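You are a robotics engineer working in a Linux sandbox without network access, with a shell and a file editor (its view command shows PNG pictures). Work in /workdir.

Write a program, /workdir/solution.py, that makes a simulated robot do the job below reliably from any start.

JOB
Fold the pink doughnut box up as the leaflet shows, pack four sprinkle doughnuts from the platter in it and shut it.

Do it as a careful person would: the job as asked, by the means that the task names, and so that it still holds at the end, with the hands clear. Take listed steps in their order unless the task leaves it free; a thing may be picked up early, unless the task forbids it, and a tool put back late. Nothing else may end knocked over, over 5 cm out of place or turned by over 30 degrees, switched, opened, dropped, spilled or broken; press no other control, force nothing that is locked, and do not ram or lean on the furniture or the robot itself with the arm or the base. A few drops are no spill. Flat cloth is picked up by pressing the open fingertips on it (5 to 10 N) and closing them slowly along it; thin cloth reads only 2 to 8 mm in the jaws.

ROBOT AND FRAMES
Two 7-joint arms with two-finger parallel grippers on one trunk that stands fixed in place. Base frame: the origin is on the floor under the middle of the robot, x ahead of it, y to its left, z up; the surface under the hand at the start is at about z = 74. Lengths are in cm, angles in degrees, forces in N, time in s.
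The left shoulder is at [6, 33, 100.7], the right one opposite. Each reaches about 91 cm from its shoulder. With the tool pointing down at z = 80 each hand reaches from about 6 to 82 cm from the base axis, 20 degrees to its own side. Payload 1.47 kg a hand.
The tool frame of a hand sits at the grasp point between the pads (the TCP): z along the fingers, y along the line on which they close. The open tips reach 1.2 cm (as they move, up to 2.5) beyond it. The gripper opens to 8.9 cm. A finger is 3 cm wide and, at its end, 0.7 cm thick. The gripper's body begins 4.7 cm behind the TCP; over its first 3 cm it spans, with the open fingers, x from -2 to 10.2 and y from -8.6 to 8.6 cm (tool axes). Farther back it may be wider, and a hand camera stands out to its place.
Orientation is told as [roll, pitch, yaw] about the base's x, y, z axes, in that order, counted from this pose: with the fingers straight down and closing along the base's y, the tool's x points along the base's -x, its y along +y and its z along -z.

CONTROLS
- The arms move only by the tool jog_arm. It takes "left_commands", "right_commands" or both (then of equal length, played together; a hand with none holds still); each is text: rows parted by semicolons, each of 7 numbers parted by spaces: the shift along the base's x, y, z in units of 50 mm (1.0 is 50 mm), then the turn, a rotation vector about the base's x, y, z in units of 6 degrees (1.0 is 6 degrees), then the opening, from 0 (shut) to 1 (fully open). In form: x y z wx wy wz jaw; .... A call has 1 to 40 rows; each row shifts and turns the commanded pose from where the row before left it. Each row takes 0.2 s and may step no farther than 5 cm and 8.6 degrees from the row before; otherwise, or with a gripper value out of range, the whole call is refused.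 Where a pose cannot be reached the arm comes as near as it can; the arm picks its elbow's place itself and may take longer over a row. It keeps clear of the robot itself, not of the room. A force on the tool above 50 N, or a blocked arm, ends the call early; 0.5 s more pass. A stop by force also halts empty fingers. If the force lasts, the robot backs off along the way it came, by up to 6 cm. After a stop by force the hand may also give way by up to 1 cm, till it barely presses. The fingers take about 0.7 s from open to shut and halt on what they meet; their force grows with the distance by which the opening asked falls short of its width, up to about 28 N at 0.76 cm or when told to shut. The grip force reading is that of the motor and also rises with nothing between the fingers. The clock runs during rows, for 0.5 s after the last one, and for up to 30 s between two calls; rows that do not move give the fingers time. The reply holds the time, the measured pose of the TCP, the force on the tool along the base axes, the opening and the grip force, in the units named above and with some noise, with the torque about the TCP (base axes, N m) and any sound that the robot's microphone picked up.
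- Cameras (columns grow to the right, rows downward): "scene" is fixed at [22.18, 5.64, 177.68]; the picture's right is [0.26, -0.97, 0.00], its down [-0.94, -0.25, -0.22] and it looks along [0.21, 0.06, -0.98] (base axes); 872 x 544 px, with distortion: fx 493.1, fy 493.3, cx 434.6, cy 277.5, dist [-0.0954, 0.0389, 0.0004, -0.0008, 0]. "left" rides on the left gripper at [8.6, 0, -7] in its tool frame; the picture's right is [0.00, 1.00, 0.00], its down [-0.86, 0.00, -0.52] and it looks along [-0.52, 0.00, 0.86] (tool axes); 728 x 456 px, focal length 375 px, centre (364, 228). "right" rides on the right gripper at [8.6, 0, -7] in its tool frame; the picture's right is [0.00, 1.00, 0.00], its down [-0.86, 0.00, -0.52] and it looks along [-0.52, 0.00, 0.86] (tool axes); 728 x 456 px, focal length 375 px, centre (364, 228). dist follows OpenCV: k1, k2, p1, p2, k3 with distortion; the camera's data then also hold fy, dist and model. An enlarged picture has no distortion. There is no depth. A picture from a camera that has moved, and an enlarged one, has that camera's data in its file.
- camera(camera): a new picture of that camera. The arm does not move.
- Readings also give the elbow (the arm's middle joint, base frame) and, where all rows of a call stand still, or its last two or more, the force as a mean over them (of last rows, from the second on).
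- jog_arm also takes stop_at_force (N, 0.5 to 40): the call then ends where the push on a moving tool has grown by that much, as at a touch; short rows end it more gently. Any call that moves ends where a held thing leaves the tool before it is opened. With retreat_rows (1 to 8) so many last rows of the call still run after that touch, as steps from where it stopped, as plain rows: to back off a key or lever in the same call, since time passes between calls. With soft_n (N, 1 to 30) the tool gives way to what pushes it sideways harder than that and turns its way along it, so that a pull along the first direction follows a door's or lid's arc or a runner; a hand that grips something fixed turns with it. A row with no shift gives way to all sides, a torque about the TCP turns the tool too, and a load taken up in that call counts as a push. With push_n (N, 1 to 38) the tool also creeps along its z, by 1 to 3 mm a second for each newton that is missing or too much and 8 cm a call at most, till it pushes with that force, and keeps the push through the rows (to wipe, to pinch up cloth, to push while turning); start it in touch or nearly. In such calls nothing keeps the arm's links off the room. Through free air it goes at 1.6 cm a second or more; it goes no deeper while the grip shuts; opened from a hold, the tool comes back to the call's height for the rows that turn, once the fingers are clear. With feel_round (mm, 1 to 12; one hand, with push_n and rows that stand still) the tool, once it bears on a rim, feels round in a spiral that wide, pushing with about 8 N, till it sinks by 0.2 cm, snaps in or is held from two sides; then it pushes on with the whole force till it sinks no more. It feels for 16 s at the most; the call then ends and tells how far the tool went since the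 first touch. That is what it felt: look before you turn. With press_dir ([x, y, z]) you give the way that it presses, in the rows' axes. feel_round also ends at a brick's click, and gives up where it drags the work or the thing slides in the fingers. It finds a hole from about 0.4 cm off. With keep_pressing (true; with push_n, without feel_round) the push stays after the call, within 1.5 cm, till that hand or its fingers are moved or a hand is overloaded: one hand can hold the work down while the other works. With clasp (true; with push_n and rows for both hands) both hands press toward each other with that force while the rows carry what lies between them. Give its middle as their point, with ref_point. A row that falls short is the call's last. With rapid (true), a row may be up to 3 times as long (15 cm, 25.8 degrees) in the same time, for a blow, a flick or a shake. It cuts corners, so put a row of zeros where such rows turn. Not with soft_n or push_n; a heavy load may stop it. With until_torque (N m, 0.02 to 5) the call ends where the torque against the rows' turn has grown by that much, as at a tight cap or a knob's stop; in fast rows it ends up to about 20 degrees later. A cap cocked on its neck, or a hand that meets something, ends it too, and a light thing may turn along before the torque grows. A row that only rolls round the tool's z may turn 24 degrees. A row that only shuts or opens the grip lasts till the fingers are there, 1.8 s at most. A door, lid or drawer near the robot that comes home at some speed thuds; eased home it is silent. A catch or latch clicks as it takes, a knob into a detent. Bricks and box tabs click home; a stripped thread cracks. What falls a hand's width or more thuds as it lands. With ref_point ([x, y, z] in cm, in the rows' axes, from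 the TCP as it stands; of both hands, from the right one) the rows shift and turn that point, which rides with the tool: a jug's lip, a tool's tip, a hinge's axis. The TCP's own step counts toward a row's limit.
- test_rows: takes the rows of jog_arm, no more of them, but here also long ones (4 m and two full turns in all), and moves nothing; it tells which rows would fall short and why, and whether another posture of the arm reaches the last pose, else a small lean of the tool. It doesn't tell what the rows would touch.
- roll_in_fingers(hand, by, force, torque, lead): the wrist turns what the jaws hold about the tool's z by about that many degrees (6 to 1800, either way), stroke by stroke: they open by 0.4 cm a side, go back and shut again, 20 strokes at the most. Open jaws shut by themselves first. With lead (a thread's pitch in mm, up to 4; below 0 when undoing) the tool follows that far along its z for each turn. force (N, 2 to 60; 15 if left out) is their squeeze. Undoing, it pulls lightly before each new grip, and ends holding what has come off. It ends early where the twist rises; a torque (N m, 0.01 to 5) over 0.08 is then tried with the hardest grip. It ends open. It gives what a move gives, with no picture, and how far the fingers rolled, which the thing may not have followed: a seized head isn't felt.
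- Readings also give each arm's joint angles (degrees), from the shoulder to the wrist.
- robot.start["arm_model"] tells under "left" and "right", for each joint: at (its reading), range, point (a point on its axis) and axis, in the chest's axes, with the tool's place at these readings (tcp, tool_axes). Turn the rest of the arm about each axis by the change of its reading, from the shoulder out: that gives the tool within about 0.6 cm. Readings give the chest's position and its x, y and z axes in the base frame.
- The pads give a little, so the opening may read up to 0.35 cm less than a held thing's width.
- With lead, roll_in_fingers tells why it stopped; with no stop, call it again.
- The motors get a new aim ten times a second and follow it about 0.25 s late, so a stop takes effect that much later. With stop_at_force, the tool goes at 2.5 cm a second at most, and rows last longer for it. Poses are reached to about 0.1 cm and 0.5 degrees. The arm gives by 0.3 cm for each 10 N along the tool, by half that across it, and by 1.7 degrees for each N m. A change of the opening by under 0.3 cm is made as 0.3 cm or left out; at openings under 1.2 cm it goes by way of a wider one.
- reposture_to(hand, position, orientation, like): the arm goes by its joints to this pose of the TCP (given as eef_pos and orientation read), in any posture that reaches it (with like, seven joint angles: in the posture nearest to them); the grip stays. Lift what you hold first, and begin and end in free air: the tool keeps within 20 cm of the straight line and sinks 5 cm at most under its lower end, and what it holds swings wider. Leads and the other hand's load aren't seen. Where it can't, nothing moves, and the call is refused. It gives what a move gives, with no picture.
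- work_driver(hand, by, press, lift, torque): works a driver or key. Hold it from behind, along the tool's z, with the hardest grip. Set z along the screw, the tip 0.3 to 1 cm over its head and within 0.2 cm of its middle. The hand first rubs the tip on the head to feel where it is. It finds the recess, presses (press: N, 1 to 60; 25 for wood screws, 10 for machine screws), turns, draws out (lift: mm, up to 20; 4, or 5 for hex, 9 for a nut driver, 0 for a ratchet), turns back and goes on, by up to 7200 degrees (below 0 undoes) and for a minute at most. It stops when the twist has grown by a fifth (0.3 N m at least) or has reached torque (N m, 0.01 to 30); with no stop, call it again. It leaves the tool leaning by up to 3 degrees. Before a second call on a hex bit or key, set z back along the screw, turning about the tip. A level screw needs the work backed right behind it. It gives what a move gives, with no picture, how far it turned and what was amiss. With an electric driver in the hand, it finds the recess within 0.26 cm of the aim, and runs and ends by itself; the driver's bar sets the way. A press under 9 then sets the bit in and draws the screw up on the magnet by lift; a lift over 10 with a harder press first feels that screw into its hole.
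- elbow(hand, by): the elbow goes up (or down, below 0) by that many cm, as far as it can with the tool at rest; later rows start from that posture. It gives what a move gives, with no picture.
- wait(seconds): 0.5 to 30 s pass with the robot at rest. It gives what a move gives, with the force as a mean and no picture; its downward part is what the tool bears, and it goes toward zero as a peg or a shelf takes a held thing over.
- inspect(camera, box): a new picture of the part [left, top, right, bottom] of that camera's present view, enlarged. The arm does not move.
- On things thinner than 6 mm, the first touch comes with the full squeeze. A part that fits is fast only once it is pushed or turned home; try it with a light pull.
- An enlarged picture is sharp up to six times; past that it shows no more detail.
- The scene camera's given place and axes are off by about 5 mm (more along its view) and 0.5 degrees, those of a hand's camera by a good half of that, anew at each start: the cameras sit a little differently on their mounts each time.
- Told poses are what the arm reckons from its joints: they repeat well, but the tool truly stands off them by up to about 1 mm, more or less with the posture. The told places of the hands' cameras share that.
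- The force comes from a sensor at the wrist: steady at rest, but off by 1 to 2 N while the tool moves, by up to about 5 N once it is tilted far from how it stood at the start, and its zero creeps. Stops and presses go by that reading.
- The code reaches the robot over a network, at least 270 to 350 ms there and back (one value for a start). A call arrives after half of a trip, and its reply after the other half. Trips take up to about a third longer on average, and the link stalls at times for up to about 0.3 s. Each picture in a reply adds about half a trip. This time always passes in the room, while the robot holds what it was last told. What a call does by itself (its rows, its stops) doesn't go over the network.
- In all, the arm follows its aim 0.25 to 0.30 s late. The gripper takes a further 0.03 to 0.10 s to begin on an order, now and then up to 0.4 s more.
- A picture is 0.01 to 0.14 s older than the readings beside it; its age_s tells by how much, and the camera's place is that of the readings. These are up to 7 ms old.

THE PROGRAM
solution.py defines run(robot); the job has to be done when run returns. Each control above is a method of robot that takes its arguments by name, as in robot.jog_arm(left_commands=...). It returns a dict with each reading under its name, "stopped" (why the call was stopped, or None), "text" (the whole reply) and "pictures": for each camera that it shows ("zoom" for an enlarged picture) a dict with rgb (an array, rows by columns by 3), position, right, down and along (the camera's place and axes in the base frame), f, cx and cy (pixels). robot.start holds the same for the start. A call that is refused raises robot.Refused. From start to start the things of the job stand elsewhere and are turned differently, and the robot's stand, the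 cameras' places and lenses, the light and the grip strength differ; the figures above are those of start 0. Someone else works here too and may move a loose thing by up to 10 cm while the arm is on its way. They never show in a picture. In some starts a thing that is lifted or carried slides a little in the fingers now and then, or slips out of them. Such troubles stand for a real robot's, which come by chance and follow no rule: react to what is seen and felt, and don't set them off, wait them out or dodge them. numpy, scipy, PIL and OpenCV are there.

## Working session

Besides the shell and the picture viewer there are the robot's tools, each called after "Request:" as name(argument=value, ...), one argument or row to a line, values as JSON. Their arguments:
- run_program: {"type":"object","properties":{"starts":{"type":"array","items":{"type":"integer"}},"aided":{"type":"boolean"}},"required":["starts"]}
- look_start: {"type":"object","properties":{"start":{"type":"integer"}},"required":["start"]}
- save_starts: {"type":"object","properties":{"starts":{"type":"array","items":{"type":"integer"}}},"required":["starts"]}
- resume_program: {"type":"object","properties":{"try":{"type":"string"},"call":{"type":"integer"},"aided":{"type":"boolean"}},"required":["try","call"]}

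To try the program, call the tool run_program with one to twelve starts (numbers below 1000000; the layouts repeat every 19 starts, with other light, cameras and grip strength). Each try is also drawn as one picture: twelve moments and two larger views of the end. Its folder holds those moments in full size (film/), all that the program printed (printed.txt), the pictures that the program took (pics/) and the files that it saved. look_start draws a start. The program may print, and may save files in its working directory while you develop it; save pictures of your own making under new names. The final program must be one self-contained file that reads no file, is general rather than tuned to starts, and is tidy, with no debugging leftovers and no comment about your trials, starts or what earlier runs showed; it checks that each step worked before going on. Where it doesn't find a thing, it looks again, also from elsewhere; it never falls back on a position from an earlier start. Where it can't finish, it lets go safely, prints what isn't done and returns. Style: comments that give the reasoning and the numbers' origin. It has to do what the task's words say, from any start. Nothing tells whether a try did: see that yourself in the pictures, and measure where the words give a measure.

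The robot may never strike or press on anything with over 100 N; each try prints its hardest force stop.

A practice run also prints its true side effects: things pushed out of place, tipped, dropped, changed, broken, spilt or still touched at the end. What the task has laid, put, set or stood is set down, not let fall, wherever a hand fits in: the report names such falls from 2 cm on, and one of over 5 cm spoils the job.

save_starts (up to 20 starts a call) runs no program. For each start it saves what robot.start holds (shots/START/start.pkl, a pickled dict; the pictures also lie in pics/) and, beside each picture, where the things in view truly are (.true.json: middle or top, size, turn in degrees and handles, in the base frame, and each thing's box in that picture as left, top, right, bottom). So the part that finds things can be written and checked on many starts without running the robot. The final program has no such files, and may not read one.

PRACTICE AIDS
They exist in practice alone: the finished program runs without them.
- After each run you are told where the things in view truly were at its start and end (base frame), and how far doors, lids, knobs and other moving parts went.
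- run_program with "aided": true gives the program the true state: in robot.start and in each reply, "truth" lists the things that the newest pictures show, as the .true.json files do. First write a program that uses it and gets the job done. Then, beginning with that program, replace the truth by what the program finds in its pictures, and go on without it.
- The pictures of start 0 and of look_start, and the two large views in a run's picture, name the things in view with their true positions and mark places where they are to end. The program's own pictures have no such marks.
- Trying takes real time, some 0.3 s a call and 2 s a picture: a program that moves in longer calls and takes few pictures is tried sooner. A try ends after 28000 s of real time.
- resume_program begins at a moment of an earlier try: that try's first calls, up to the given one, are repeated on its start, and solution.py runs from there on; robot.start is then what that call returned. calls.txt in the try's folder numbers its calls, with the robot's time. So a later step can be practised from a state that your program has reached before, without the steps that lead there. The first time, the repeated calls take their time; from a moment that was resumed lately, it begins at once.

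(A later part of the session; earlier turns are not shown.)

```bash
cd /workdir; cat prog/f_job.py
```

```text
# ------------------------------------------------------------------------------------ the job

# Pairs of places for the cameras that show the whole work area in spite of the fingers.
SURVEY = [{"left": (46, 54, 119), "right": (46, 0, 119)}, {"left": (46, 30, 119), "right": (46, -28, 119)}]
SEARCH = [(46, -44, 119), (40, -12, 119), (52, -28, 119)]      # further places for the right camera
CREASE_MOMENT = 22                     # N cm that bend a crease of this card
GRIP_HEIGHT = 0.65                     # of the tips over a doughnut's foot: below its widest, off the platter's slope
CARRY_HEIGHT = 7.2                     # of the tips: the doughnut then clears the walls by 1 cm
ROUND_DOUGHNUT = 5.8                   # leaves 0.5 cm on each side of it
SPACING = 5.5                          # between two doughnuts' middles, with room to spare
ON_DOUGHNUT = 3.9                      # squeezes it with 1.5 N, far from the 7 N that dent it


class Bench:
    """The two arms, what they know of the box, and the moves that all steps have in common."""

    def __init__(self, robot):
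        self.robot, self.arms = robot, Arms(robot)
        self.mounts = {hand: np.zeros(6) for hand in HANDS}
        self.wood = {}
        self.headroom = {hand: BODY_CLEAR for hand in HANDS}
        self.carton = self.room = None
        self.stage = TRAY_STAGE
        self.mishaps = []                  # how else the box may stand, should the present step go wrong
        self.doughnuts = []

    def aim(self, point, axes, on_tool=TIP, **more):
        """The pose that puts this point of the tool at this point of the box's frame."""
        axes = self.carton.axes @ axes
        return Aim(self.carton.to_base(point) - axes @ on_tool, axes, **more)

    def force(self, hand):
        return self.arms.force(hand) @ self.carton.axes

    def give(self, hand, on_tool):
        return self.carton.axes.T @ self.arms.give(hand, on_tool) @ self.carton.axes

    def eased(self, post, spots=None, most=EASE):
        """The post, leant as far as it takes to reach its spot, or all of these, from above."""
        tips = self.carton.to_base([(*spot, z) for spot in spots or [post.spot] for z in (0, BODY_CLEAR)])
        return post._replace(axes=self.carton.axes.T @ eased(post.hand, tips, self.carton.axes @ post.axes, most))

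    def view(self, hand):
        view = View(hand, self.robot.camera(camera=hand)["pictures"][hand], self.wood.get(hand))
        self.wood[hand] = view.wood
        return view.mount(self.mounts[hand])

    def raise_cameras(self, eyes, yaw=0):
        """Put the cameras at these places, looking straight down, the fingers outward."""
        ways = {}
        for hand, eye in eyes.items():
            axes = tool(yaw + (90 if hand == "left" else -90)) @ rot("y", CAMERA_TILT)
            ways[hand] = [Aim(eye - axes @ CAMERA, axes, 0)]
        self.arms.travel(ways)

    def views_from(self, eyes, yaw=0):
        self.raise_cameras(eyes, yaw)
        return [self.view(hand) for hand in eyes]

    def part(self):
        """Lift the hands clear of the box and draw each back to its own end, where it can turn."""
        self.arms.rise(self.headroom)
        if self.carton:
            ways = {}
            for hand, sign, limit in (("left", 1, 22), ("right", -1, 8)):
                back = limit - sign * self.carton.to_box(self.arms.point(hand))[1]
                if back > 1 and abs(self.carton.place[2]) < 20:
                    ways[hand] = [Aim(self.arms.aim[hand][0] + sign * back * self.carton.axes[:, 1])]
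            if ways:
                self.arms.travel(ways)

    def guesses(self):
        return [self.carton.bent(bends) for bends in ({}, *self.mishaps)]

    def survey(self, loose=()):
        """Find the box, the doughnuts and the free table afresh, wherever they are."""
        self.part()
        for nearer in (0, 6, 3):
            views = [view for eyes in SURVEY for view in
                     self.views_from({hand: np.subtract(eye, (nearer, 0, 0)) for hand, eye in eyes.items()})]
            if self.carton and any(self.carton.bends.values()):
                yaws = self.carton.place[2] + np.arange(-40, 41, 4)
                carton = likeliest(views, [locate(views, guess.bends, yaws, loose) for guess in self.guesses()])
            else:
                carton = fit_mounts(views, locate(views, {}, range(-180, 180, 4), loose))[0]
            if agreement(views, carton, within=4) > 0.55:
                self.carton, self.room, self.doughnuts = carton, Room(views, carton), find_doughnuts(views)
                return
        raise Snag("the box is not to be seen")

    def look(self, loose=()):
        """Measure the box from above its lid and its tray; returns the two views.  A true fit finds
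        nine edges in ten, one that is off by a panel's width fewer than half."""
        self.part()
        for _ in range(3):
            eyes = {hand: self.carton.to_base((0, v, max(28, self.headroom[hand] + 12)))
                    for hand, v in (("left", 20), ("right", -4))}
            views = self.views_from(eyes, self.carton.place[2])
            carton = likeliest(views, [measure(views, guess, loose) for guess in self.guesses()])
            if agreement(views, carton) > 0.55:
                self.carton = carton
                return views
            self.survey(loose)
            self.make_room()
        raise Snag("the box does not look as it should")

    def make_sure(self, slack=1.0):
        """Someone may have moved the box since it was measured.  Calibrated cameras agree to 0.2 cm."""
        views = [self.view(hand) for hand in HANDS]
        seen = fit_carton(views, self.carton)
        shift = np.linalg.norm((seen.place - self.carton.place) * (1, 1, 0.25))
        if shift > 0.7 * slack or agreement(views, seen, within=4 * slack) < 0.45:
            raise Snag("the box is not where it was")

    def approach(self, *posts):
        """From the look: turn the hands while they are apart, then bring them over their posts."""
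        apart, over = {}, {}
        for hand, (u, v), axes in posts:
            height = self.headroom[hand]
            apart[hand] = [self.aim((min(u, 0), max(v, 22) if hand == "left" else min(v, -8), height + 2), axes)]
            over[hand] = [self.aim((u, v, height), axes)]
        for ways in (apart, over):
            self.arms.travel(ways)
            self.arms.keep_elbow_out()
        self.make_sure()

    def hover(self, post, height=CARD):
        return self.aim((*post.spot, height + 0.9), post.axes, lowest_corner(post.axes))

    def hold(self, post, force, pull=(0, 0), height=CARD):
        """From the hover, press the fingertip on the card.  The aim lies beyond it by what the arm
        gives; about four fifths of the force arrive, the rest goes into the finger's own play."""
        corner, point = lowest_corner(post.axes), np.array([*post.spot, height])
        before, beyond = self.force(post.hand), self.give(post.hand, corner) @ (*pull, -force)
        beyond *= min(1, 3.4 / np.linalg.norm(beyond))     # 4 cm behind its aim, an arm counts as blocked
        way = [self.aim(point, post.axes, corner), self.aim(point + beyond, post.axes, corner)]
        self.arms.move({post.hand: way + PAUSE * 2}, step=0.6)
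        if (self.force(post.hand) - before)[2] < 0.3 * force:
            raise Snag("the holding finger does not bear on the box")

    def take_hold(self, post, force, height=CARD):
        self.arms.lower({post.hand: self.hover(post, height)})
        self.hold(post, force, height=height)

    def make_room(self):
        """Slide the box to where the hands have room and reach for the stage."""
        for _ in range(6):
            goal = best_place(self.carton, self.room, self.stage)
            now, there = awkwardness([self.carton.place, goal], self.carton, self.room, self.stage)
            near = np.linalg.norm((goal - self.carton.place) * (1, 1, 0.3)) < 1.2
            if abs(self.carton.place[2]) < 10 and (near or now < there + 0.8):
                return
            # The fingers creep on the card by a tenth of a shift, and by more of a turn.
            lag = (goal - self.carton.place) * (0.1, 0.1, 0.15) + (0, 0, np.clip(goal[2] - self.carton.place[2], -2, 2))
            try:
                self.slide(slide_path(self.carton, self.room, goal + lag))
            except Snag as snag:
                print(f"sliding the box: {snag}; looking again")
            self.survey()
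        if abs(self.carton.place[2]) > 15:
            raise Snag("the box does not follow the fingers")

    def slide(self, path):
        """Rubber grips card (0.57) a little better than card grips wood (0.4), so two fingertips take
        the box along; to turn it as well they must be far apart."""
        posts = [post for hand in HANDS for post in slide_posts(hand, self.carton, self.room, path)[:1]]
        if not posts:
            raise Snag("the box is out of reach")
        self.arms.travel({hand: [self.aim((*spot, BODY_CLEAR), axes)] for hand, spot, axes in posts})
        self.arms.keep_elbow_out()
        self.make_sure(slack=2.5)          # the first slide comes before the cameras are calibrated
        self.arms.lower({post.hand: self.hover(post) for post in posts})
        for post in posts:
            self.hold(post, 12)
        ways = {}
        for hand, spot, _ in posts:        # one row for each place, so that the hands keep their distance
            track = placed([self.carton.place, *path], [spot])[:, 0]
            ways[hand] = [Aim(self.arms.aim[hand][0] + point - track[0]) for point in track] + PAUSE * 2
        self.carton = self.carton.moved(path[-1])
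        self.arms.move(ways, step=4.9)

    def expect(self, bends):
        self.carton = self.carton.bent(bends)

    def until(self, shortfall, act, watch, what, tries=5, slack=5):
        """Act and look till nothing is lacking; shortfall() tells how many degrees still are."""
        snags = 0
        for _ in range(tries):
            if shortfall() <= 0:
                return
            try:
                act()
            except Snag as snag:
                print(f"{what}: {snag}; looking again")
                snags += 1
                if snags > 1:              # something may have been put in the way, or the box out of reach
                    self.survey(watch)
                    self.make_room()
            self.look(watch)
        if shortfall() > slack:
            raise Snag(what + " does not stay as it should")


class Stroke:
    """A shut finger that lifts a flat flap by its edge and carries it round its crease."""

    def __init__(self, bench, flap):
        self.bench, self.arms, self.lean_back = bench, bench.arms, flap.lean_back
        self.hand, self.axes = flap.worker.hand, flap.worker.axes
        self.crease = np.array([*flap.crease, CARD / 2])
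        span = np.array([*flap.worker.spot, CARD / 2]) - self.crease
        self.length = np.linalg.norm(span)
        self.outward = span / self.length
        # The lowest corner of the pad that faces the flap.
        self.corner = np.array([lowest_corner(self.axes)[0], -PAD * np.sign(self.outward @ self.axes[:, 1]), TIP[2]])
        self.start = (self.crease + (self.length + 0.8) * self.outward) * (1, 1, 0)
        self.level, self.give, self.idle = 0, np.zeros((3, 3)), np.zeros(3)

    def at(self, angle, radius, push=0, bend=0):
        """The finger under the flap at this angle and this far from the crease, pushing toward the
        crease and bending with so many N."""
        c, s = cos_sin(angle)
        along, normal = c * self.outward + s * UP, c * UP - s * self.outward
        point = self.crease + radius * along - CARD / 2 * normal + self.level * max(c, 0) * UP
        axes = rot(np.cross(self.outward, UP), -self.lean_back * ramp(angle, 100, 150)) @ self.axes
        return self.bench.aim(point + self.give @ (bend * normal - push * along), axes, self.corner)

    def move(self, way, step=3.0):
        self.arms.move({self.hand: way}, step)

    def push(self):
        return (self.bench.force(self.hand) - self.idle) @ self.outward

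    def above_start(self, height):
        return self.bench.aim(self.start + height * UP, self.axes, self.corner)

    def take_stock(self):
        """The force reading and the arm's give in this posture, with the finger free."""
        self.idle, self.give = self.bench.force(self.hand), self.bench.give(self.hand, self.corner)

    def touch_down(self):
        """Feel for the table beside the edge: the finger must get lower than the card's 3 mm."""
        self.take_stock()
        if not self.arms.touch(self.hand, self.above_start(-0.5), 2):
            raise Snag("no table beside the flap")
        self.level = self.arms.point(self.hand, self.corner)[2] - TABLE

    def press_edge(self, push):
        """Slide in along the table, bearing on it lest the finger ride up onto the card."""
        self.move([self.at(0, radius, bend=-2.5) for radius in (self.length + 0.6, self.length - 0.1)]
                  + [self.at(0, self.length, push, -2)] + PAUSE * 3, step=0.25)
        return self.push() > 0.25 * push

    def feel_edge(self, push):
        """Count the stroke from where the edge is felt."""
        for _ in range(3):
            if self.press_edge(push):
                felt = self.bench.carton.to_box(self.arms.point(self.hand, self.corner))
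                self.crease += ((felt - self.crease) @ self.outward - self.length) * self.outward
                return
            self.crease -= 0.2 * self.outward
        raise Snag("the flap's edge is not to be felt")

    def lift(self, push):
        """Friction alone lifts the edge, and only in steps of 3 mm.  A first small lift leaves the
        edge just off the table, so that the finger gets a better hold for the second."""
        def lift_by(heights, push):
            angles = np.degrees(np.divide(heights, self.length))
            self.move([self.at(a, self.length, push, min(CREASE_MOMENT, 1.2 * a) / self.length) for a in angles]
                      + PAUSE)
            return angles[-1]

        def back_down(angle):
            self.move([self.at(angle, self.length + 1), self.above_start(0.8),
                       self.above_start(0.2)._replace(step=0.3)])
        self.feel_edge(0.6 * push)
        back_down(lift_by((0, 0.15, 0.3, 0.5, 0.8, 1.1), 0.8 * push))
        for _ in range(4):
            self.press_edge(push)
            angle = lift_by([0, 0.15, *np.arange(0.35, 0.5 * self.length, 0.3)], push)
            if self.push() > 0.2 * push:
                return
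            back_down(angle)
        raise Snag("the flap slips off the finger")

    def carry(self, first, top, push=0, press=0):
        """Swing the flap on; as it gets steep the push fades and the finger slides onto its face.
        At the end it presses with so many N more."""
        self.move([self.at(a, self.length - 0.7 * ramp(a, 30, 70), push * (1 - ramp(a, 30, 70)),
< truncated lines 292-500 >
...adius * way(wall + lid) - CARD / 2 * way(wall + lid + 90)
        point -= press * self.give("left", TIP)[:, 2]
        return self.aim(point, tool(270, 0, lean), TIP - (1.5, 0, 0), opening=0)

    def under_lid(self, wall, lid):
        """As the lid comes over, the finger stands up and moves toward the crease, out of the other's way.
        A lid that was bent before would fold before the wall rose, so it is pushed by the crease."""
        if self.carton.bends["lid"] > 30:
            return self.on_lid(wall, lid, radius=2.5, lean=np.interp(wall + lid, (145, 160), (35, 20)))
        return self.on_lid(wall, lid, radius=np.interp(lid, (15, 30, 40, 50), (13.4, 12, 10, 7)),
                           lean=np.interp(wall + lid, (35, 95, 120, 140), (35, 15, 15, 10)))

    def tilt_lid(self):
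        """The lid lies too flat to get under: pinch the tuck and swing it about the back wall's crease."""
        lean = rot("x", self.carton.bends["tuck"] - 90)

        def at(angle, opening, above=0):
            swing = rot("x", angle)
            point = (0, WALL_V, CARD / 2) + swing @ ((0, TUCK_V - WALL_V, 0) + (1.8 + above) * lean[:, 2])
            return self.aim(point, swing @ lean @ tool(180), opening=opening)
        first = self.carton.bends["back wall"] + 0.75 * self.carton.bends["lid"]
        self.approach(Post("left", (0, 32), lean @ tool(180)), WALL_HOLDER)
        self.take_hold(WALL_HOLDER, 15, WALL_HEIGHT)
        self.arms.move({"left": [at(first, 3, 7)] + PAUSE})
        self.arms.lower({"left": at(first, 3)})
        self.arms.move({"left": [at(first, 0)] + PAUSE * 3})
        try:
            self.expect({"back wall": 14, "lid": 3})
            self.arms.move({"left": [at(a, 0) for a in (*np.arange(first, 60, 4), 60, *range(60, 21, -4))]})
        finally:
            self.arms.move({"left": [Aim(opening=3)] + PAUSE * 2})
        self.arms.move({"left": [at(22, 3, 6)]})

    def stand_lid(self):
        """The left finger slips under the lid and stands the back wall up; returns the way it took."""
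        wall = max(self.carton.bends["back wall"] - 9, 6.8)    # any lower, the finger would meet the table
        lid = self.carton.bends["lid"] - 3
        way = [self.under_lid(a, max(lid, 5 * ramp(a, 80, 90))) for a in np.linspace(wall, 90, 8)]
        beside = way[0]._replace(position=way[0].position + 8 * self.carton.axes[:, 1])
        spot = self.carton.to_box(beside.position + beside.axes @ TIP)[:2]
        self.approach(Post("left", spot, self.carton.axes.T @ beside.axes), WALL_HOLDER)
        self.take_hold(WALL_HOLDER, 15, WALL_HEIGHT)
        self.arms.lower({"left": beside})
        self.arms.move({"left": way + [self.under_lid(90, max(lid, 15))] + PAUSE}, step=1.5)
        return [beside] + way

    def fold_back(self):
        """The ears keep the back wall from being overbent: stood up, it sinks back to 34 degrees."""
        def stand():
            way = self.stand_lid()
            self.expect({"back wall": 34, "lid": 4})
            self.arms.move({"left": way[::-1]}, step=1.5)
        watch = ["back wall", "lid", "tuck"]
        self.headroom["left"] = LID_CLEAR
        self.until(lambda: 9 - self.carton.bends["back wall"], self.tilt_lid, watch, "the back wall", slack=2)
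        self.until(lambda: 25 - self.carton.bends["back wall"], stand, watch, "the back wall")

    def pack(self):
        """One doughnut at a time.  Each round counts them anew, so a lost one is simply fetched again.
        One that lies astray in the box is left there, unless it takes up two places."""
        def roomiest(packed):
            """The first of the places with the most room, and the cm from it to the nearest doughnut."""
            room = [min([SPACING] + [np.linalg.norm(place - spot) for spot in packed]) for place in places]
            return SLOTS[np.argmax(room)], max(room)
        liking = -70
        for _ in range(14):
            inside = [spot for spot in find_doughnuts(self.look()) if self.carton.holds(spot)]
            if len(inside) >= len(SLOTS):
                return
            places = self.carton.to_base([(*spot, 0) for spot, _ in SLOTS])[:, :2]
            slot, room = roomiest(inside)
            try:
                if room < 2 * DOUGHNUT_RADIUS + 0.3:
                    spot, others = max(inside, key=lambda spot: np.linalg.norm(places - spot, axis=1).min()), inside
                    slot, _ = roomiest([other for other in inside if other is not spot])
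                else:
                    others = self.loose_doughnuts()
                    spot = min(others, key=lambda spot: np.linalg.norm(spot - self.carton.place[:2]))
                self.carry(self.pick(spot, others, liking), *slot)
            except Snag as snag:
                print(f"packing: {snag}; looking again")
                liking = -((50 - liking) % 150)        # try it from another side
        raise Snag("not all four doughnuts are in the box")

    def loose_doughnuts(self):
        """The doughnuts outside the box: looked for where they were last seen, then from elsewhere.
        The fingers hide what lies beyond the camera, so it goes 7 cm past them."""
        def outside(spots):
            return [spot for spot in spots if not self.carton.holds(spot)]
        known = outside(self.doughnuts)
        for eye in ([np.r_[np.mean(known, 0) - (0, 7), TABLE + 32]] if known else []) + SEARCH:
            self.doughnuts = outside(find_doughnuts(self.views_from({"right": eye})))
            if self.doughnuts:
                return self.doughnuts
        self.survey()
        raise Snag("no doughnut is to be seen")

    def pick(self, spot, others, liking):
        """Take the doughnut; returns the pose in which it was taken."""
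        def over(height, opening, aside=0):
            return Aim(np.r_[spot, TABLE + height] + axes @ ((0, aside, 0) - tip_at(opening)), axes, opening)
        for _ in range(4):                 # look once more from just above: it may have been moved
            neighbours = [other for other in others if np.linalg.norm(other - spot) > 3]
            axes = tool(grasp_yaw(spot, neighbours, self.carton, liking))
            self.arms.move({"right": [over(12, ROUND_DOUGHNUT), over(CARRY_HEIGHT, ROUND_DOUGHNUT)] + PAUSE * 2})
            view, aimed = self.view("right"), spot
            others = find_doughnuts([view])
            spot = next((other for other in others if np.linalg.norm(other - aimed) < DOUGHNUT_RADIUS), None)
            if spot is None:
                raise Snag("the doughnut is not where it was")
            if np.linalg.norm(spot - aimed) < 1:
                break
        else:
            raise Snag("the doughnut does not stay in place")
        height = ground_under(view, spot) + GRIP_HEIGHT
        self.arms.move({"right": [over(CARRY_HEIGHT, ROUND_DOUGHNUT)]})
        self.arms.lower({"right": over(3.6, ROUND_DOUGHNUT)})
        if self.arms.touch("right", over(height, ROUND_DOUGHNUT), 2):
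            height = self.arms.point("right", tip_at(ROUND_DOUGHNUT))[2] - TABLE + 0.3
        # Each finger first eases the doughnut aside by 2 mm, since dough that is squeezed from both
        # sides at the first touch can catch behind a pad.  Then the fingers are centred on it anew.
        self.arms.move({"right": [over(height + 0.4, ROUND_DOUGHNUT, aside) for aside in (0, 0.7, -0.7, 0)]
                        + PAUSE * 2}, step=0.2)
        for seen in find_doughnuts([self.view("right")]):
            if np.linalg.norm(seen - spot) < 1:
                spot = spot + (seen - self.arms.point("right")[:2]) @ axes[:2, 1] * axes[:2, 1]
        self.arms.move({"right": [over(height, ROUND_DOUGHNUT)] + PAUSE * 2
                        + [over(height, w) for w in np.linspace(5.2, ON_DOUGHNUT, 5)] + PAUSE * 3}, step=0.3)
        icing = np.r_[spot + 0.4 * axes[:2, 0], TABLE + height + 1.4]      # on the camera's side, out of the shadow
        tipped = shows_sprinkles(view, icing) and not shows_sprinkles(self.view("right"), icing)
        if tipped or self.arms.reply["right_gripper_width"] > ON_DOUGHNUT + 0.25:
            self.let_go()
            self.shake_off()
            raise Snag("the doughnut does not lie flat between the fingers")
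        return over(height, ON_DOUGHNUT)

    def carry(self, taken, slot, yaw):
        """Carry the doughnut low over the wall and set it down in its place; or back where it was."""
        tip = tip_at(ON_DOUGHNUT)
        lifted = taken._replace(position=np.r_[taken.position[:2], TABLE + CARRY_HEIGHT + tip[2]])
        goal = self.aim((*slot, CARD + GRIP_HEIGHT - 0.25), tool(yaw), tip)
        try:
            try:
                self.arms.move({"right": [lifted._replace(step=1), self.aim((*slot, CARRY_HEIGHT), tool(yaw), tip)]
                                + PAUSE * 2}, step=1.5)
                self.make_sure()
            except Slip:
                raise
            except Snag:
                self.arms.move({"right": [lifted]}, step=1.5)
                goal = taken
            self.arms.touch("right", goal, 3)
        finally:                           # the fingers shut for the next look, and must be empty then
            self.let_go()

    def let_go(self):
        position, axes = self.arms.aim["right"]
        opened = Aim(position + axes @ (tip_at(ON_DOUGHNUT) - tip_at(ROUND_DOUGHNUT)), axes, ROUND_DOUGHNUT)
        self.arms.move({"right": [opened] + PAUSE * 4 + [Aim(opened.position + 3 * UP, step=0.7)]})

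    def shake_off(self):
        """Soft dough can hook a finger and fold it in, which shows in the opening.  Opened wide, low
        over the platter, the finger springs back and sheds it."""
        for _ in range(4):
            if abs(self.arms.reply["right_gripper_width"] - ROUND_DOUGHNUT) < 0.15:
                return
            self.arms.move({"right": [Aim(opening=FULL_OPENING)] + PAUSE * 8
                            + [Aim(opening=ROUND_DOUGHNUT)] + PAUSE * 4})

    def shut(self):
        """Shut is when the lid, let go, lies level on the tray: only the tuck inside it holds it there.
        Few of its edges show then, and the fit reads a gap of up to 3 degrees where there is none."""
        def gap():
            return 180 - self.carton.bends["back wall"] - self.carton.bends["lid"]

        def act():
            if gap() > 25:
                self.lower_lid()
                self.tuck_in()
            elif gap() > 10:               # the tuck's edge has caught on the front wall's top
                self.approach(Post("left", (0, 8), tool(270, 0, 20)), TUCK_PUSHER)
                self.arms.move({"left": [self.on_lid(90, 50, 2.5, 20)], "right": [self.pushing((0, -13, 9))]})
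                self.tuck_in()
            else:
                self.press_lid()
        self.mishaps = [{"back wall": wall, "lid": lid, "tuck": 62} for wall, lid in ((20, 45), (50, 48), (85, 50))]
        self.until(lambda: gap() - 3, act, ["back wall", "lid", "tuck"], "the lid", tries=6, slack=2)

    def pushing(self, point):
        """The right fingertip's upper edge at this point."""
        return self.aim(point, TUCK_PUSHER.axes, TIP - (0, PAD, 0))

    def lower_lid(self):
        """The left finger lowers the lid till the tuck hangs just above the front wall."""
        self.stand_lid()
        self.arms.move({"left": [self.under_lid(90, a) for a in (30, 40, 46) if a > self.carton.bends["lid"] - 3]
                        + PAUSE}, step=1.5)
        self.arms.move({"right": [self.pushing((0, -7.3, 7)), self.pushing((0, -13, 9))]})
        self.arms.move({"left": [self.under_lid(90, a) for a in (51, 56, 62, 67, 71)] + PAUSE * 2}, step=1)
        # With nothing to hold it, the box has crept toward the right hand by up to 1 cm.
        self.expect({"back wall": 90, "lid": 68})
        self.carton = fit_carton([self.view(hand) for hand in HANDS], self.carton, ["lid", "tuck"])

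    def tuck_in(self):
        """The right finger pushes the tuck in behind the front wall while the left one shuts the lid."""
        def on_tuck(angle):
            """With the lid at 70 degrees: 3.7 cm down the tuck's outer face."""
            R, t = Carton((0, 0, 0), {"back wall": 90, "lid": 70, "tuck": angle}).frames()["tuck"]
            return self.pushing(R @ (0, TUCK_V + 3.7, 0) + t - TABLE * UP)

        def flat(lid, press, inward=0.6):
            """The tip's 3 cm lie flat on the lid and on the back wall's top, so the hand's lean sets the
            lid's angle.  Pressing, and drawn inward, it keeps the push on the tuck from tipping the box."""
            aim = self.on_lid(90, lid, 2.5, 90 - lid, press)
            return aim._replace(position=aim.position - inward * self.carton.axes[:, 1])
        self.arms.move({"left": [flat(70, 0, 0), flat(70, 14, 0), flat(70, 17)] + PAUSE}, step=0.5)
        self.arms.move({"right": [on_tuck(angle) for angle in (20, 45, 60, 75, 88, 100, 110)] + PAUSE}, step=0.7)
        # The finger stays on the tuck till that is 2 cm deep, and yields as the lid's edge comes forward.
        stops = ((73, -6.4), (76, -6.6), (79, -6.95), (82, -7.25), (84, -7.4))
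        self.arms.move({"left": [aim for lid, _ in stops for aim in (flat(lid, 20), *PAUSE)],
                        "right": [aim for _, v in stops for aim in (self.pushing((0, v, 6.7)), *PAUSE)]})
        self.arms.move({"right": [self.pushing((0, -13, 7.5))]})
        # Two degrees past level, since the back wall springs out by as much when it is let go.
        self.expect({"back wall": 88, "lid": 92, "tuck": 87})
        self.arms.move({"left": [flat(lid, 20) for lid in (86, 89, 92)] + PAUSE * 3})

    def press_lid(self):
        """Press the lid's front down till it is level; 3 N do that, 10 N tell that something jams."""
        post = Post("right", (0, -5), tool(-180))
        self.approach(post)
        self.arms.move({"right": [self.aim((*post.spot, 10), post.axes)]})
        self.arms.touch("right", self.aim((*post.spot, WALL_HEIGHT - 0.2), post.axes), 10)
        self.expect({"back wall": 89, "lid": 91})

    def withdraw(self):
        with suppress(Snag):
            self.part()
            self.raise_cameras({hand: np.array(SURVEY[hand == "right"][hand]) for hand in HANDS})


def run(robot):
    job = Job(robot)
    steps = [("finding the blank", job.find_blank),
             ("sliding it within reach", job.make_room),
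             ("the sides", job.fold_sides), ("the ears", job.fold_ears), ("the front wall", job.fold_front),
             ("the lid's flaps", job.fold_lid_flaps), ("the back wall", job.fold_back),
             ("packing the doughnuts", job.pack), ("shutting the lid", job.shut)]
    for done, (_, step) in enumerate(steps):
        try:
            step()
        except Snag as snag:
            print(f"Stopped, as {snag}.  Not done:", ", ".join(what for what, _ in steps[done:]))
            break
    else:
        print("The box is folded, packed and shut.")
    job.withdraw()
```

```bash
cd /workdir; head -3 runs/089_start114/calls.txt | cut -c1-300; wc -l runs/089_start114/calls.txt; grep -n -i "left the tool\|stopped" runs/089_start114/calls.txt | cut -c1-200 | head -20; ls runs/089_start114/pics/*.png | tail -75 | xargs -n1 basename | tr '\n' ' '; echo; cat runs/089_start117/printed.txt; ls runs/089_start117/pics/*.png | tail -55 | xargs -n1 basename | tr '\n' ' '; ls *.py *.sh tools 2>/dev/null
```

```text
1 1.3 s jog_arm
2 2.6 s reposture_to
3 4.5 s reposture_to
527 runs/089_start114/calls.txt
339_right.png 351_left.png 352_right.png 355_left.png 356_right.png 366_left.png 367_right.png 370_left.png 371_right.png 373_right.png 375_right.png 380_right.png 383_right.png 385_left.png 386_right.png 392_left.png 393_right.png 395_right.png 397_right.png 403_right.png 407_left.png 408_right.png 410_right.png 412_right.png 417_right.png 419_right.png 422_left.png 423_right.png 429_left.png 430_right.png 432_right.png 434_right.png 439_right.png 442_right.png 450_left.png 451_right.png 453_right.png 456_right.png 461_right.png 463_right.png 472_left.png 473_right.png 475_right.png 477_right.png 482_right.png 484_right.png 493_left.png 494_right.png 496_right.png 498_right.png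 503_right.png 506_right.png 514_left.png 515_right.png 517_right.png 519_right.png 524_right.png 526_right.png 528_left.png 530_right.png 536_left.png 537_right.png 539_right.png 541_right.png 546_right.png 549_left.png 550_right.png 557_left.png 558_right.png 561_left.png 562_right.png 570_left.png 571_right.png 580_left.png 581_right.png 
packing: the doughnut does not lie flat between the fingers; looking again
The box is folded, packed and shut.
303_right.png 306_left.png 307_right.png 319_left.png 320_right.png 323_left.png 324_right.png 334_left.png 335_right.png 338_left.png 339_right.png 341_right.png 343_right.png 349_right.png 351_right.png 353_left.png 354_right.png 360_left.png 361_right.png 364_right.png 366_right.png 371_right.png 373_right.png 375_left.png 376_right.png 383_left.png 384_right.png 386_right.png 388_right.png 393_right.png 395_right.png 397_left.png 398_right.png 405_left.png 406_right.png 408_right.png 410_right.png 415_right.png 417_right.png 422_left.png 423_right.png 425_right.png 427_right.png 432_right.png 434_right.png 436_left.png 437_right.png 444_left.png 445_right.png 448_left.png 449_right.png 457_left.png 458_right.png 468_left.png 469_right.png dev_tail.py
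dev_util.py
ed.py
ev.py
gtest.py
gtest2.py
mk.sh
mk2.sh
mk3.sh
mkstate.py
probe.py
probe2.py
probe3.py
pt.py
rp.py
shove.py
solution.py
t_a.py
t_ground.py
t_look.py
t_slide.py
t_sure.py
t_surv.py
tm.py
vt.py
vt1.py
vt2.py
```

```bash
cd /workdir; diff prog_075/f_job.py prog_089/f_job.py
```

```text
6a7
> SEARCH = [(46, -44, 119), (40, -12, 119), (52, -28, 119)]      # further places for the right camera
10a12
> SPACING = 5.5                          # between two doughnuts' middles, with room to spare
185c187
<     def until(self, shortfall, act, watch, what, tries=4, slack=5):
---
>     def until(self, shortfall, act, watch, what, tries=5, slack=5):
186a189
>         snags = 0
193a197,200
>                 snags += 1
>                 if snags > 1:              # something may have been put in the way, or the box out of reach
>                     self.survey(watch)
>                     self.make_room()
551c558,563
<         """One doughnut at a time.  Each round counts them anew, so a lost one is simply fetched again."""
---
>         """One doughnut at a time.  Each round counts them anew, so a lost one is simply fetched again.
>         One that lies astray in the box is left there, unless it takes up two places."""
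>         def roomiest(packed):
>             """The first of the places with the most room, and the cm from it to the nearest doughnut."""
>             room = [min([SPACING] + [np.linalg.norm(place - spot) for spot in packed]) for place in places]
>             return SLOTS[np.argmax(room)], max(room)
554,558c566,567
<             seen = find_doughnuts(self.look())
<             inside = [spot for spot in seen if np.abs(self.carton.to_box((*spot, 0))[:2]).max() < SIDE_U]
<             places = self.carton.to_base([(*spot, 0) for spot, _ in SLOTS])[:, :2]
<             free = [i for i, place in enumerate(places) if all(np.linalg.norm(place - spot) > 1.1 for spot in inside)]
<             if not free:
---
>             inside = [spot for spot in find_doughnuts(self.look()) if self.carton.holds(spot)]
>             if len(inside) >= len(SLOTS):
560c569,570
<             strays = [spot for spot in inside if np.linalg.norm(places - spot, axis=1).min() > 1.1]
---
>             places = self.carton.to_base([(*spot, 0) for spot, _ in SLOTS])[:, :2]
>             slot, room = roomiest(inside)
562,563c572,574
<                 if strays:
<                     spot, others = strays[0], inside
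---
>                 if room < 2 * DOUGHNUT_RADIUS + 0.3:
>                     spot, others = max(inside, key=lambda spot: np.linalg.norm(places - spot, axis=1).min()), inside
>                     slot, _ = roomiest([other for other in inside if other is not spot])
567,569c578
<                 rest = [other for other in inside if other is not spot]
<                 slot = max(free, key=lambda i: min([5.5] + [np.linalg.norm(places[i] - other) for other in rest]))
<                 self.carry(self.pick(spot, others, liking), *SLOTS[slot])
---
>                 self.carry(self.pick(spot, others, liking), *slot)
576c585,586
<         """The doughnuts outside the box: looked for where they were last seen, else everywhere."""
---
>         """The doughnuts outside the box: looked for where they were last seen, then from elsewhere.
>         The fingers hide what lies beyond the camera, so it goes 7 cm past them."""
578,587c588,595
<             return [spot for spot in spots if np.abs(self.carton.to_box((*spot, 0))[:2]).max() > SIDE_U]
<         if outside(self.doughnuts):
<             x, y = np.mean(outside(self.doughnuts), 0)
<             self.doughnuts = find_doughnuts(self.views_from({"right": np.array([x, y - 7, TABLE + 32])}))
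<         if not outside(self.doughnuts):
<             self.survey()
<             self.look()
<         if not outside(self.doughnuts):
<             raise Snag("no doughnut is to be seen")
<         return outside(self.doughnuts)
---
>             return [spot for spot in spots if not self.carton.holds(spot)]
>         known = outside(self.doughnuts)
>         for eye in ([np.r_[np.mean(known, 0) - (0, 7), TABLE + 32]] if known else []) + SEARCH:
>             self.doughnuts = outside(find_doughnuts(self.views_from({"right": eye})))
>             if self.doughnuts:
>                 return self.doughnuts
>         self.survey()
>         raise Snag("no doughnut is to be seen")
591,592c599,600
<         def over(height, opening):
<             return Aim(np.r_[spot, TABLE + height] - axes @ tip_at(opening), axes, opening)
---
>         def over(height, opening, aside=0):
>             return Aim(np.r_[spot, TABLE + height] + axes @ ((0, aside, 0) - tip_at(opening)), axes, opening)
599,601c607,609
<             if not others:
<                 raise Snag("the doughnut is gone")
<             spot = min(others, key=lambda spot: np.linalg.norm(spot - aimed))
---
>             spot = next((other for other in others if np.linalg.norm(other - aimed) < DOUGHNUT_RADIUS), None)
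>             if spot is None:
>                 raise Snag("the doughnut is not where it was")
611c619,622
<         # The arm strays by a mm on its way down, and a finger that meets the dough alone can hook it.
---
>         # Each finger first eases the doughnut aside by 2 mm, since dough that is squeezed from both
>         # sides at the first touch can catch behind a pad.  Then the fingers are centred on it anew.
>         self.arms.move({"right": [over(height + 0.4, ROUND_DOUGHNUT, aside) for aside in (0, 0.7, -0.7, 0)]
>                         + PAUSE * 2}, step=0.2)
613c624
<             if np.linalg.norm(seen - spot) < 0.6:
---
>             if np.linalg.norm(seen - spot) < 1:
616c627
<                         + [over(height, w) for w in (5.2, 4.6, ON_DOUGHNUT)] + PAUSE * 3})
---
>                         + [over(height, w) for w in np.linspace(5.2, ON_DOUGHNUT, 5)] + PAUSE * 3}, step=0.3)
659c670,671
<         """Shut is when the lid, let go, lies level on the tray: only the tuck inside it holds it there."""
---
>         """Shut is when the lid, let go, lies level on the tray: only the tuck inside it holds it there.
>         Few of its edges show then, and the fit reads a gap of up to 3 degrees where there is none."""
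674c686
<         self.until(lambda: gap() - 2, act, ["back wall", "lid", "tuck"], "the lid", tries=6, slack=2)
---
>         self.until(lambda: gap() - 3, act, ["back wall", "lid", "tuck"], "the lid", tries=6, slack=2)
```

```bash
cd /workdir; cat > /tmp/sheet.py <<'E'
import sys
from PIL import Image, ImageDraw
d=sys.argv[1]; out=sys.argv[2]; names=sys.argv[3:]
W,H=400,250
cols=4; rows=(len(names)+cols-1)//cols
S=Image.new("RGB",(W*cols,H*rows))
for i,n in enumerate(names):
    im=Image.open(f"{d}/pics/{n}_right.png").convert("RGB").resize((W,H))
    ImageDraw.Draw(im).text((4,4),n,fill=(255,0,0))
    S.paste(im,(W*(i%cols),H*(i//cols)))
S.save(out)
E
python3 /tmp/sheet.py runs/089_start114 /tmp/s114.png 395 397 403 408 410 412 417 419 423 430 432 434 439 442 451 453 456 461 463 473 475 477 482 484 494 496 498 503 506 515 517 519
python3 /tmp/sheet.py runs/089_start117 /tmp/s117.png 406 408 410 415 417 423 425 427 432 434 437 445
```

```text
(no output)
```

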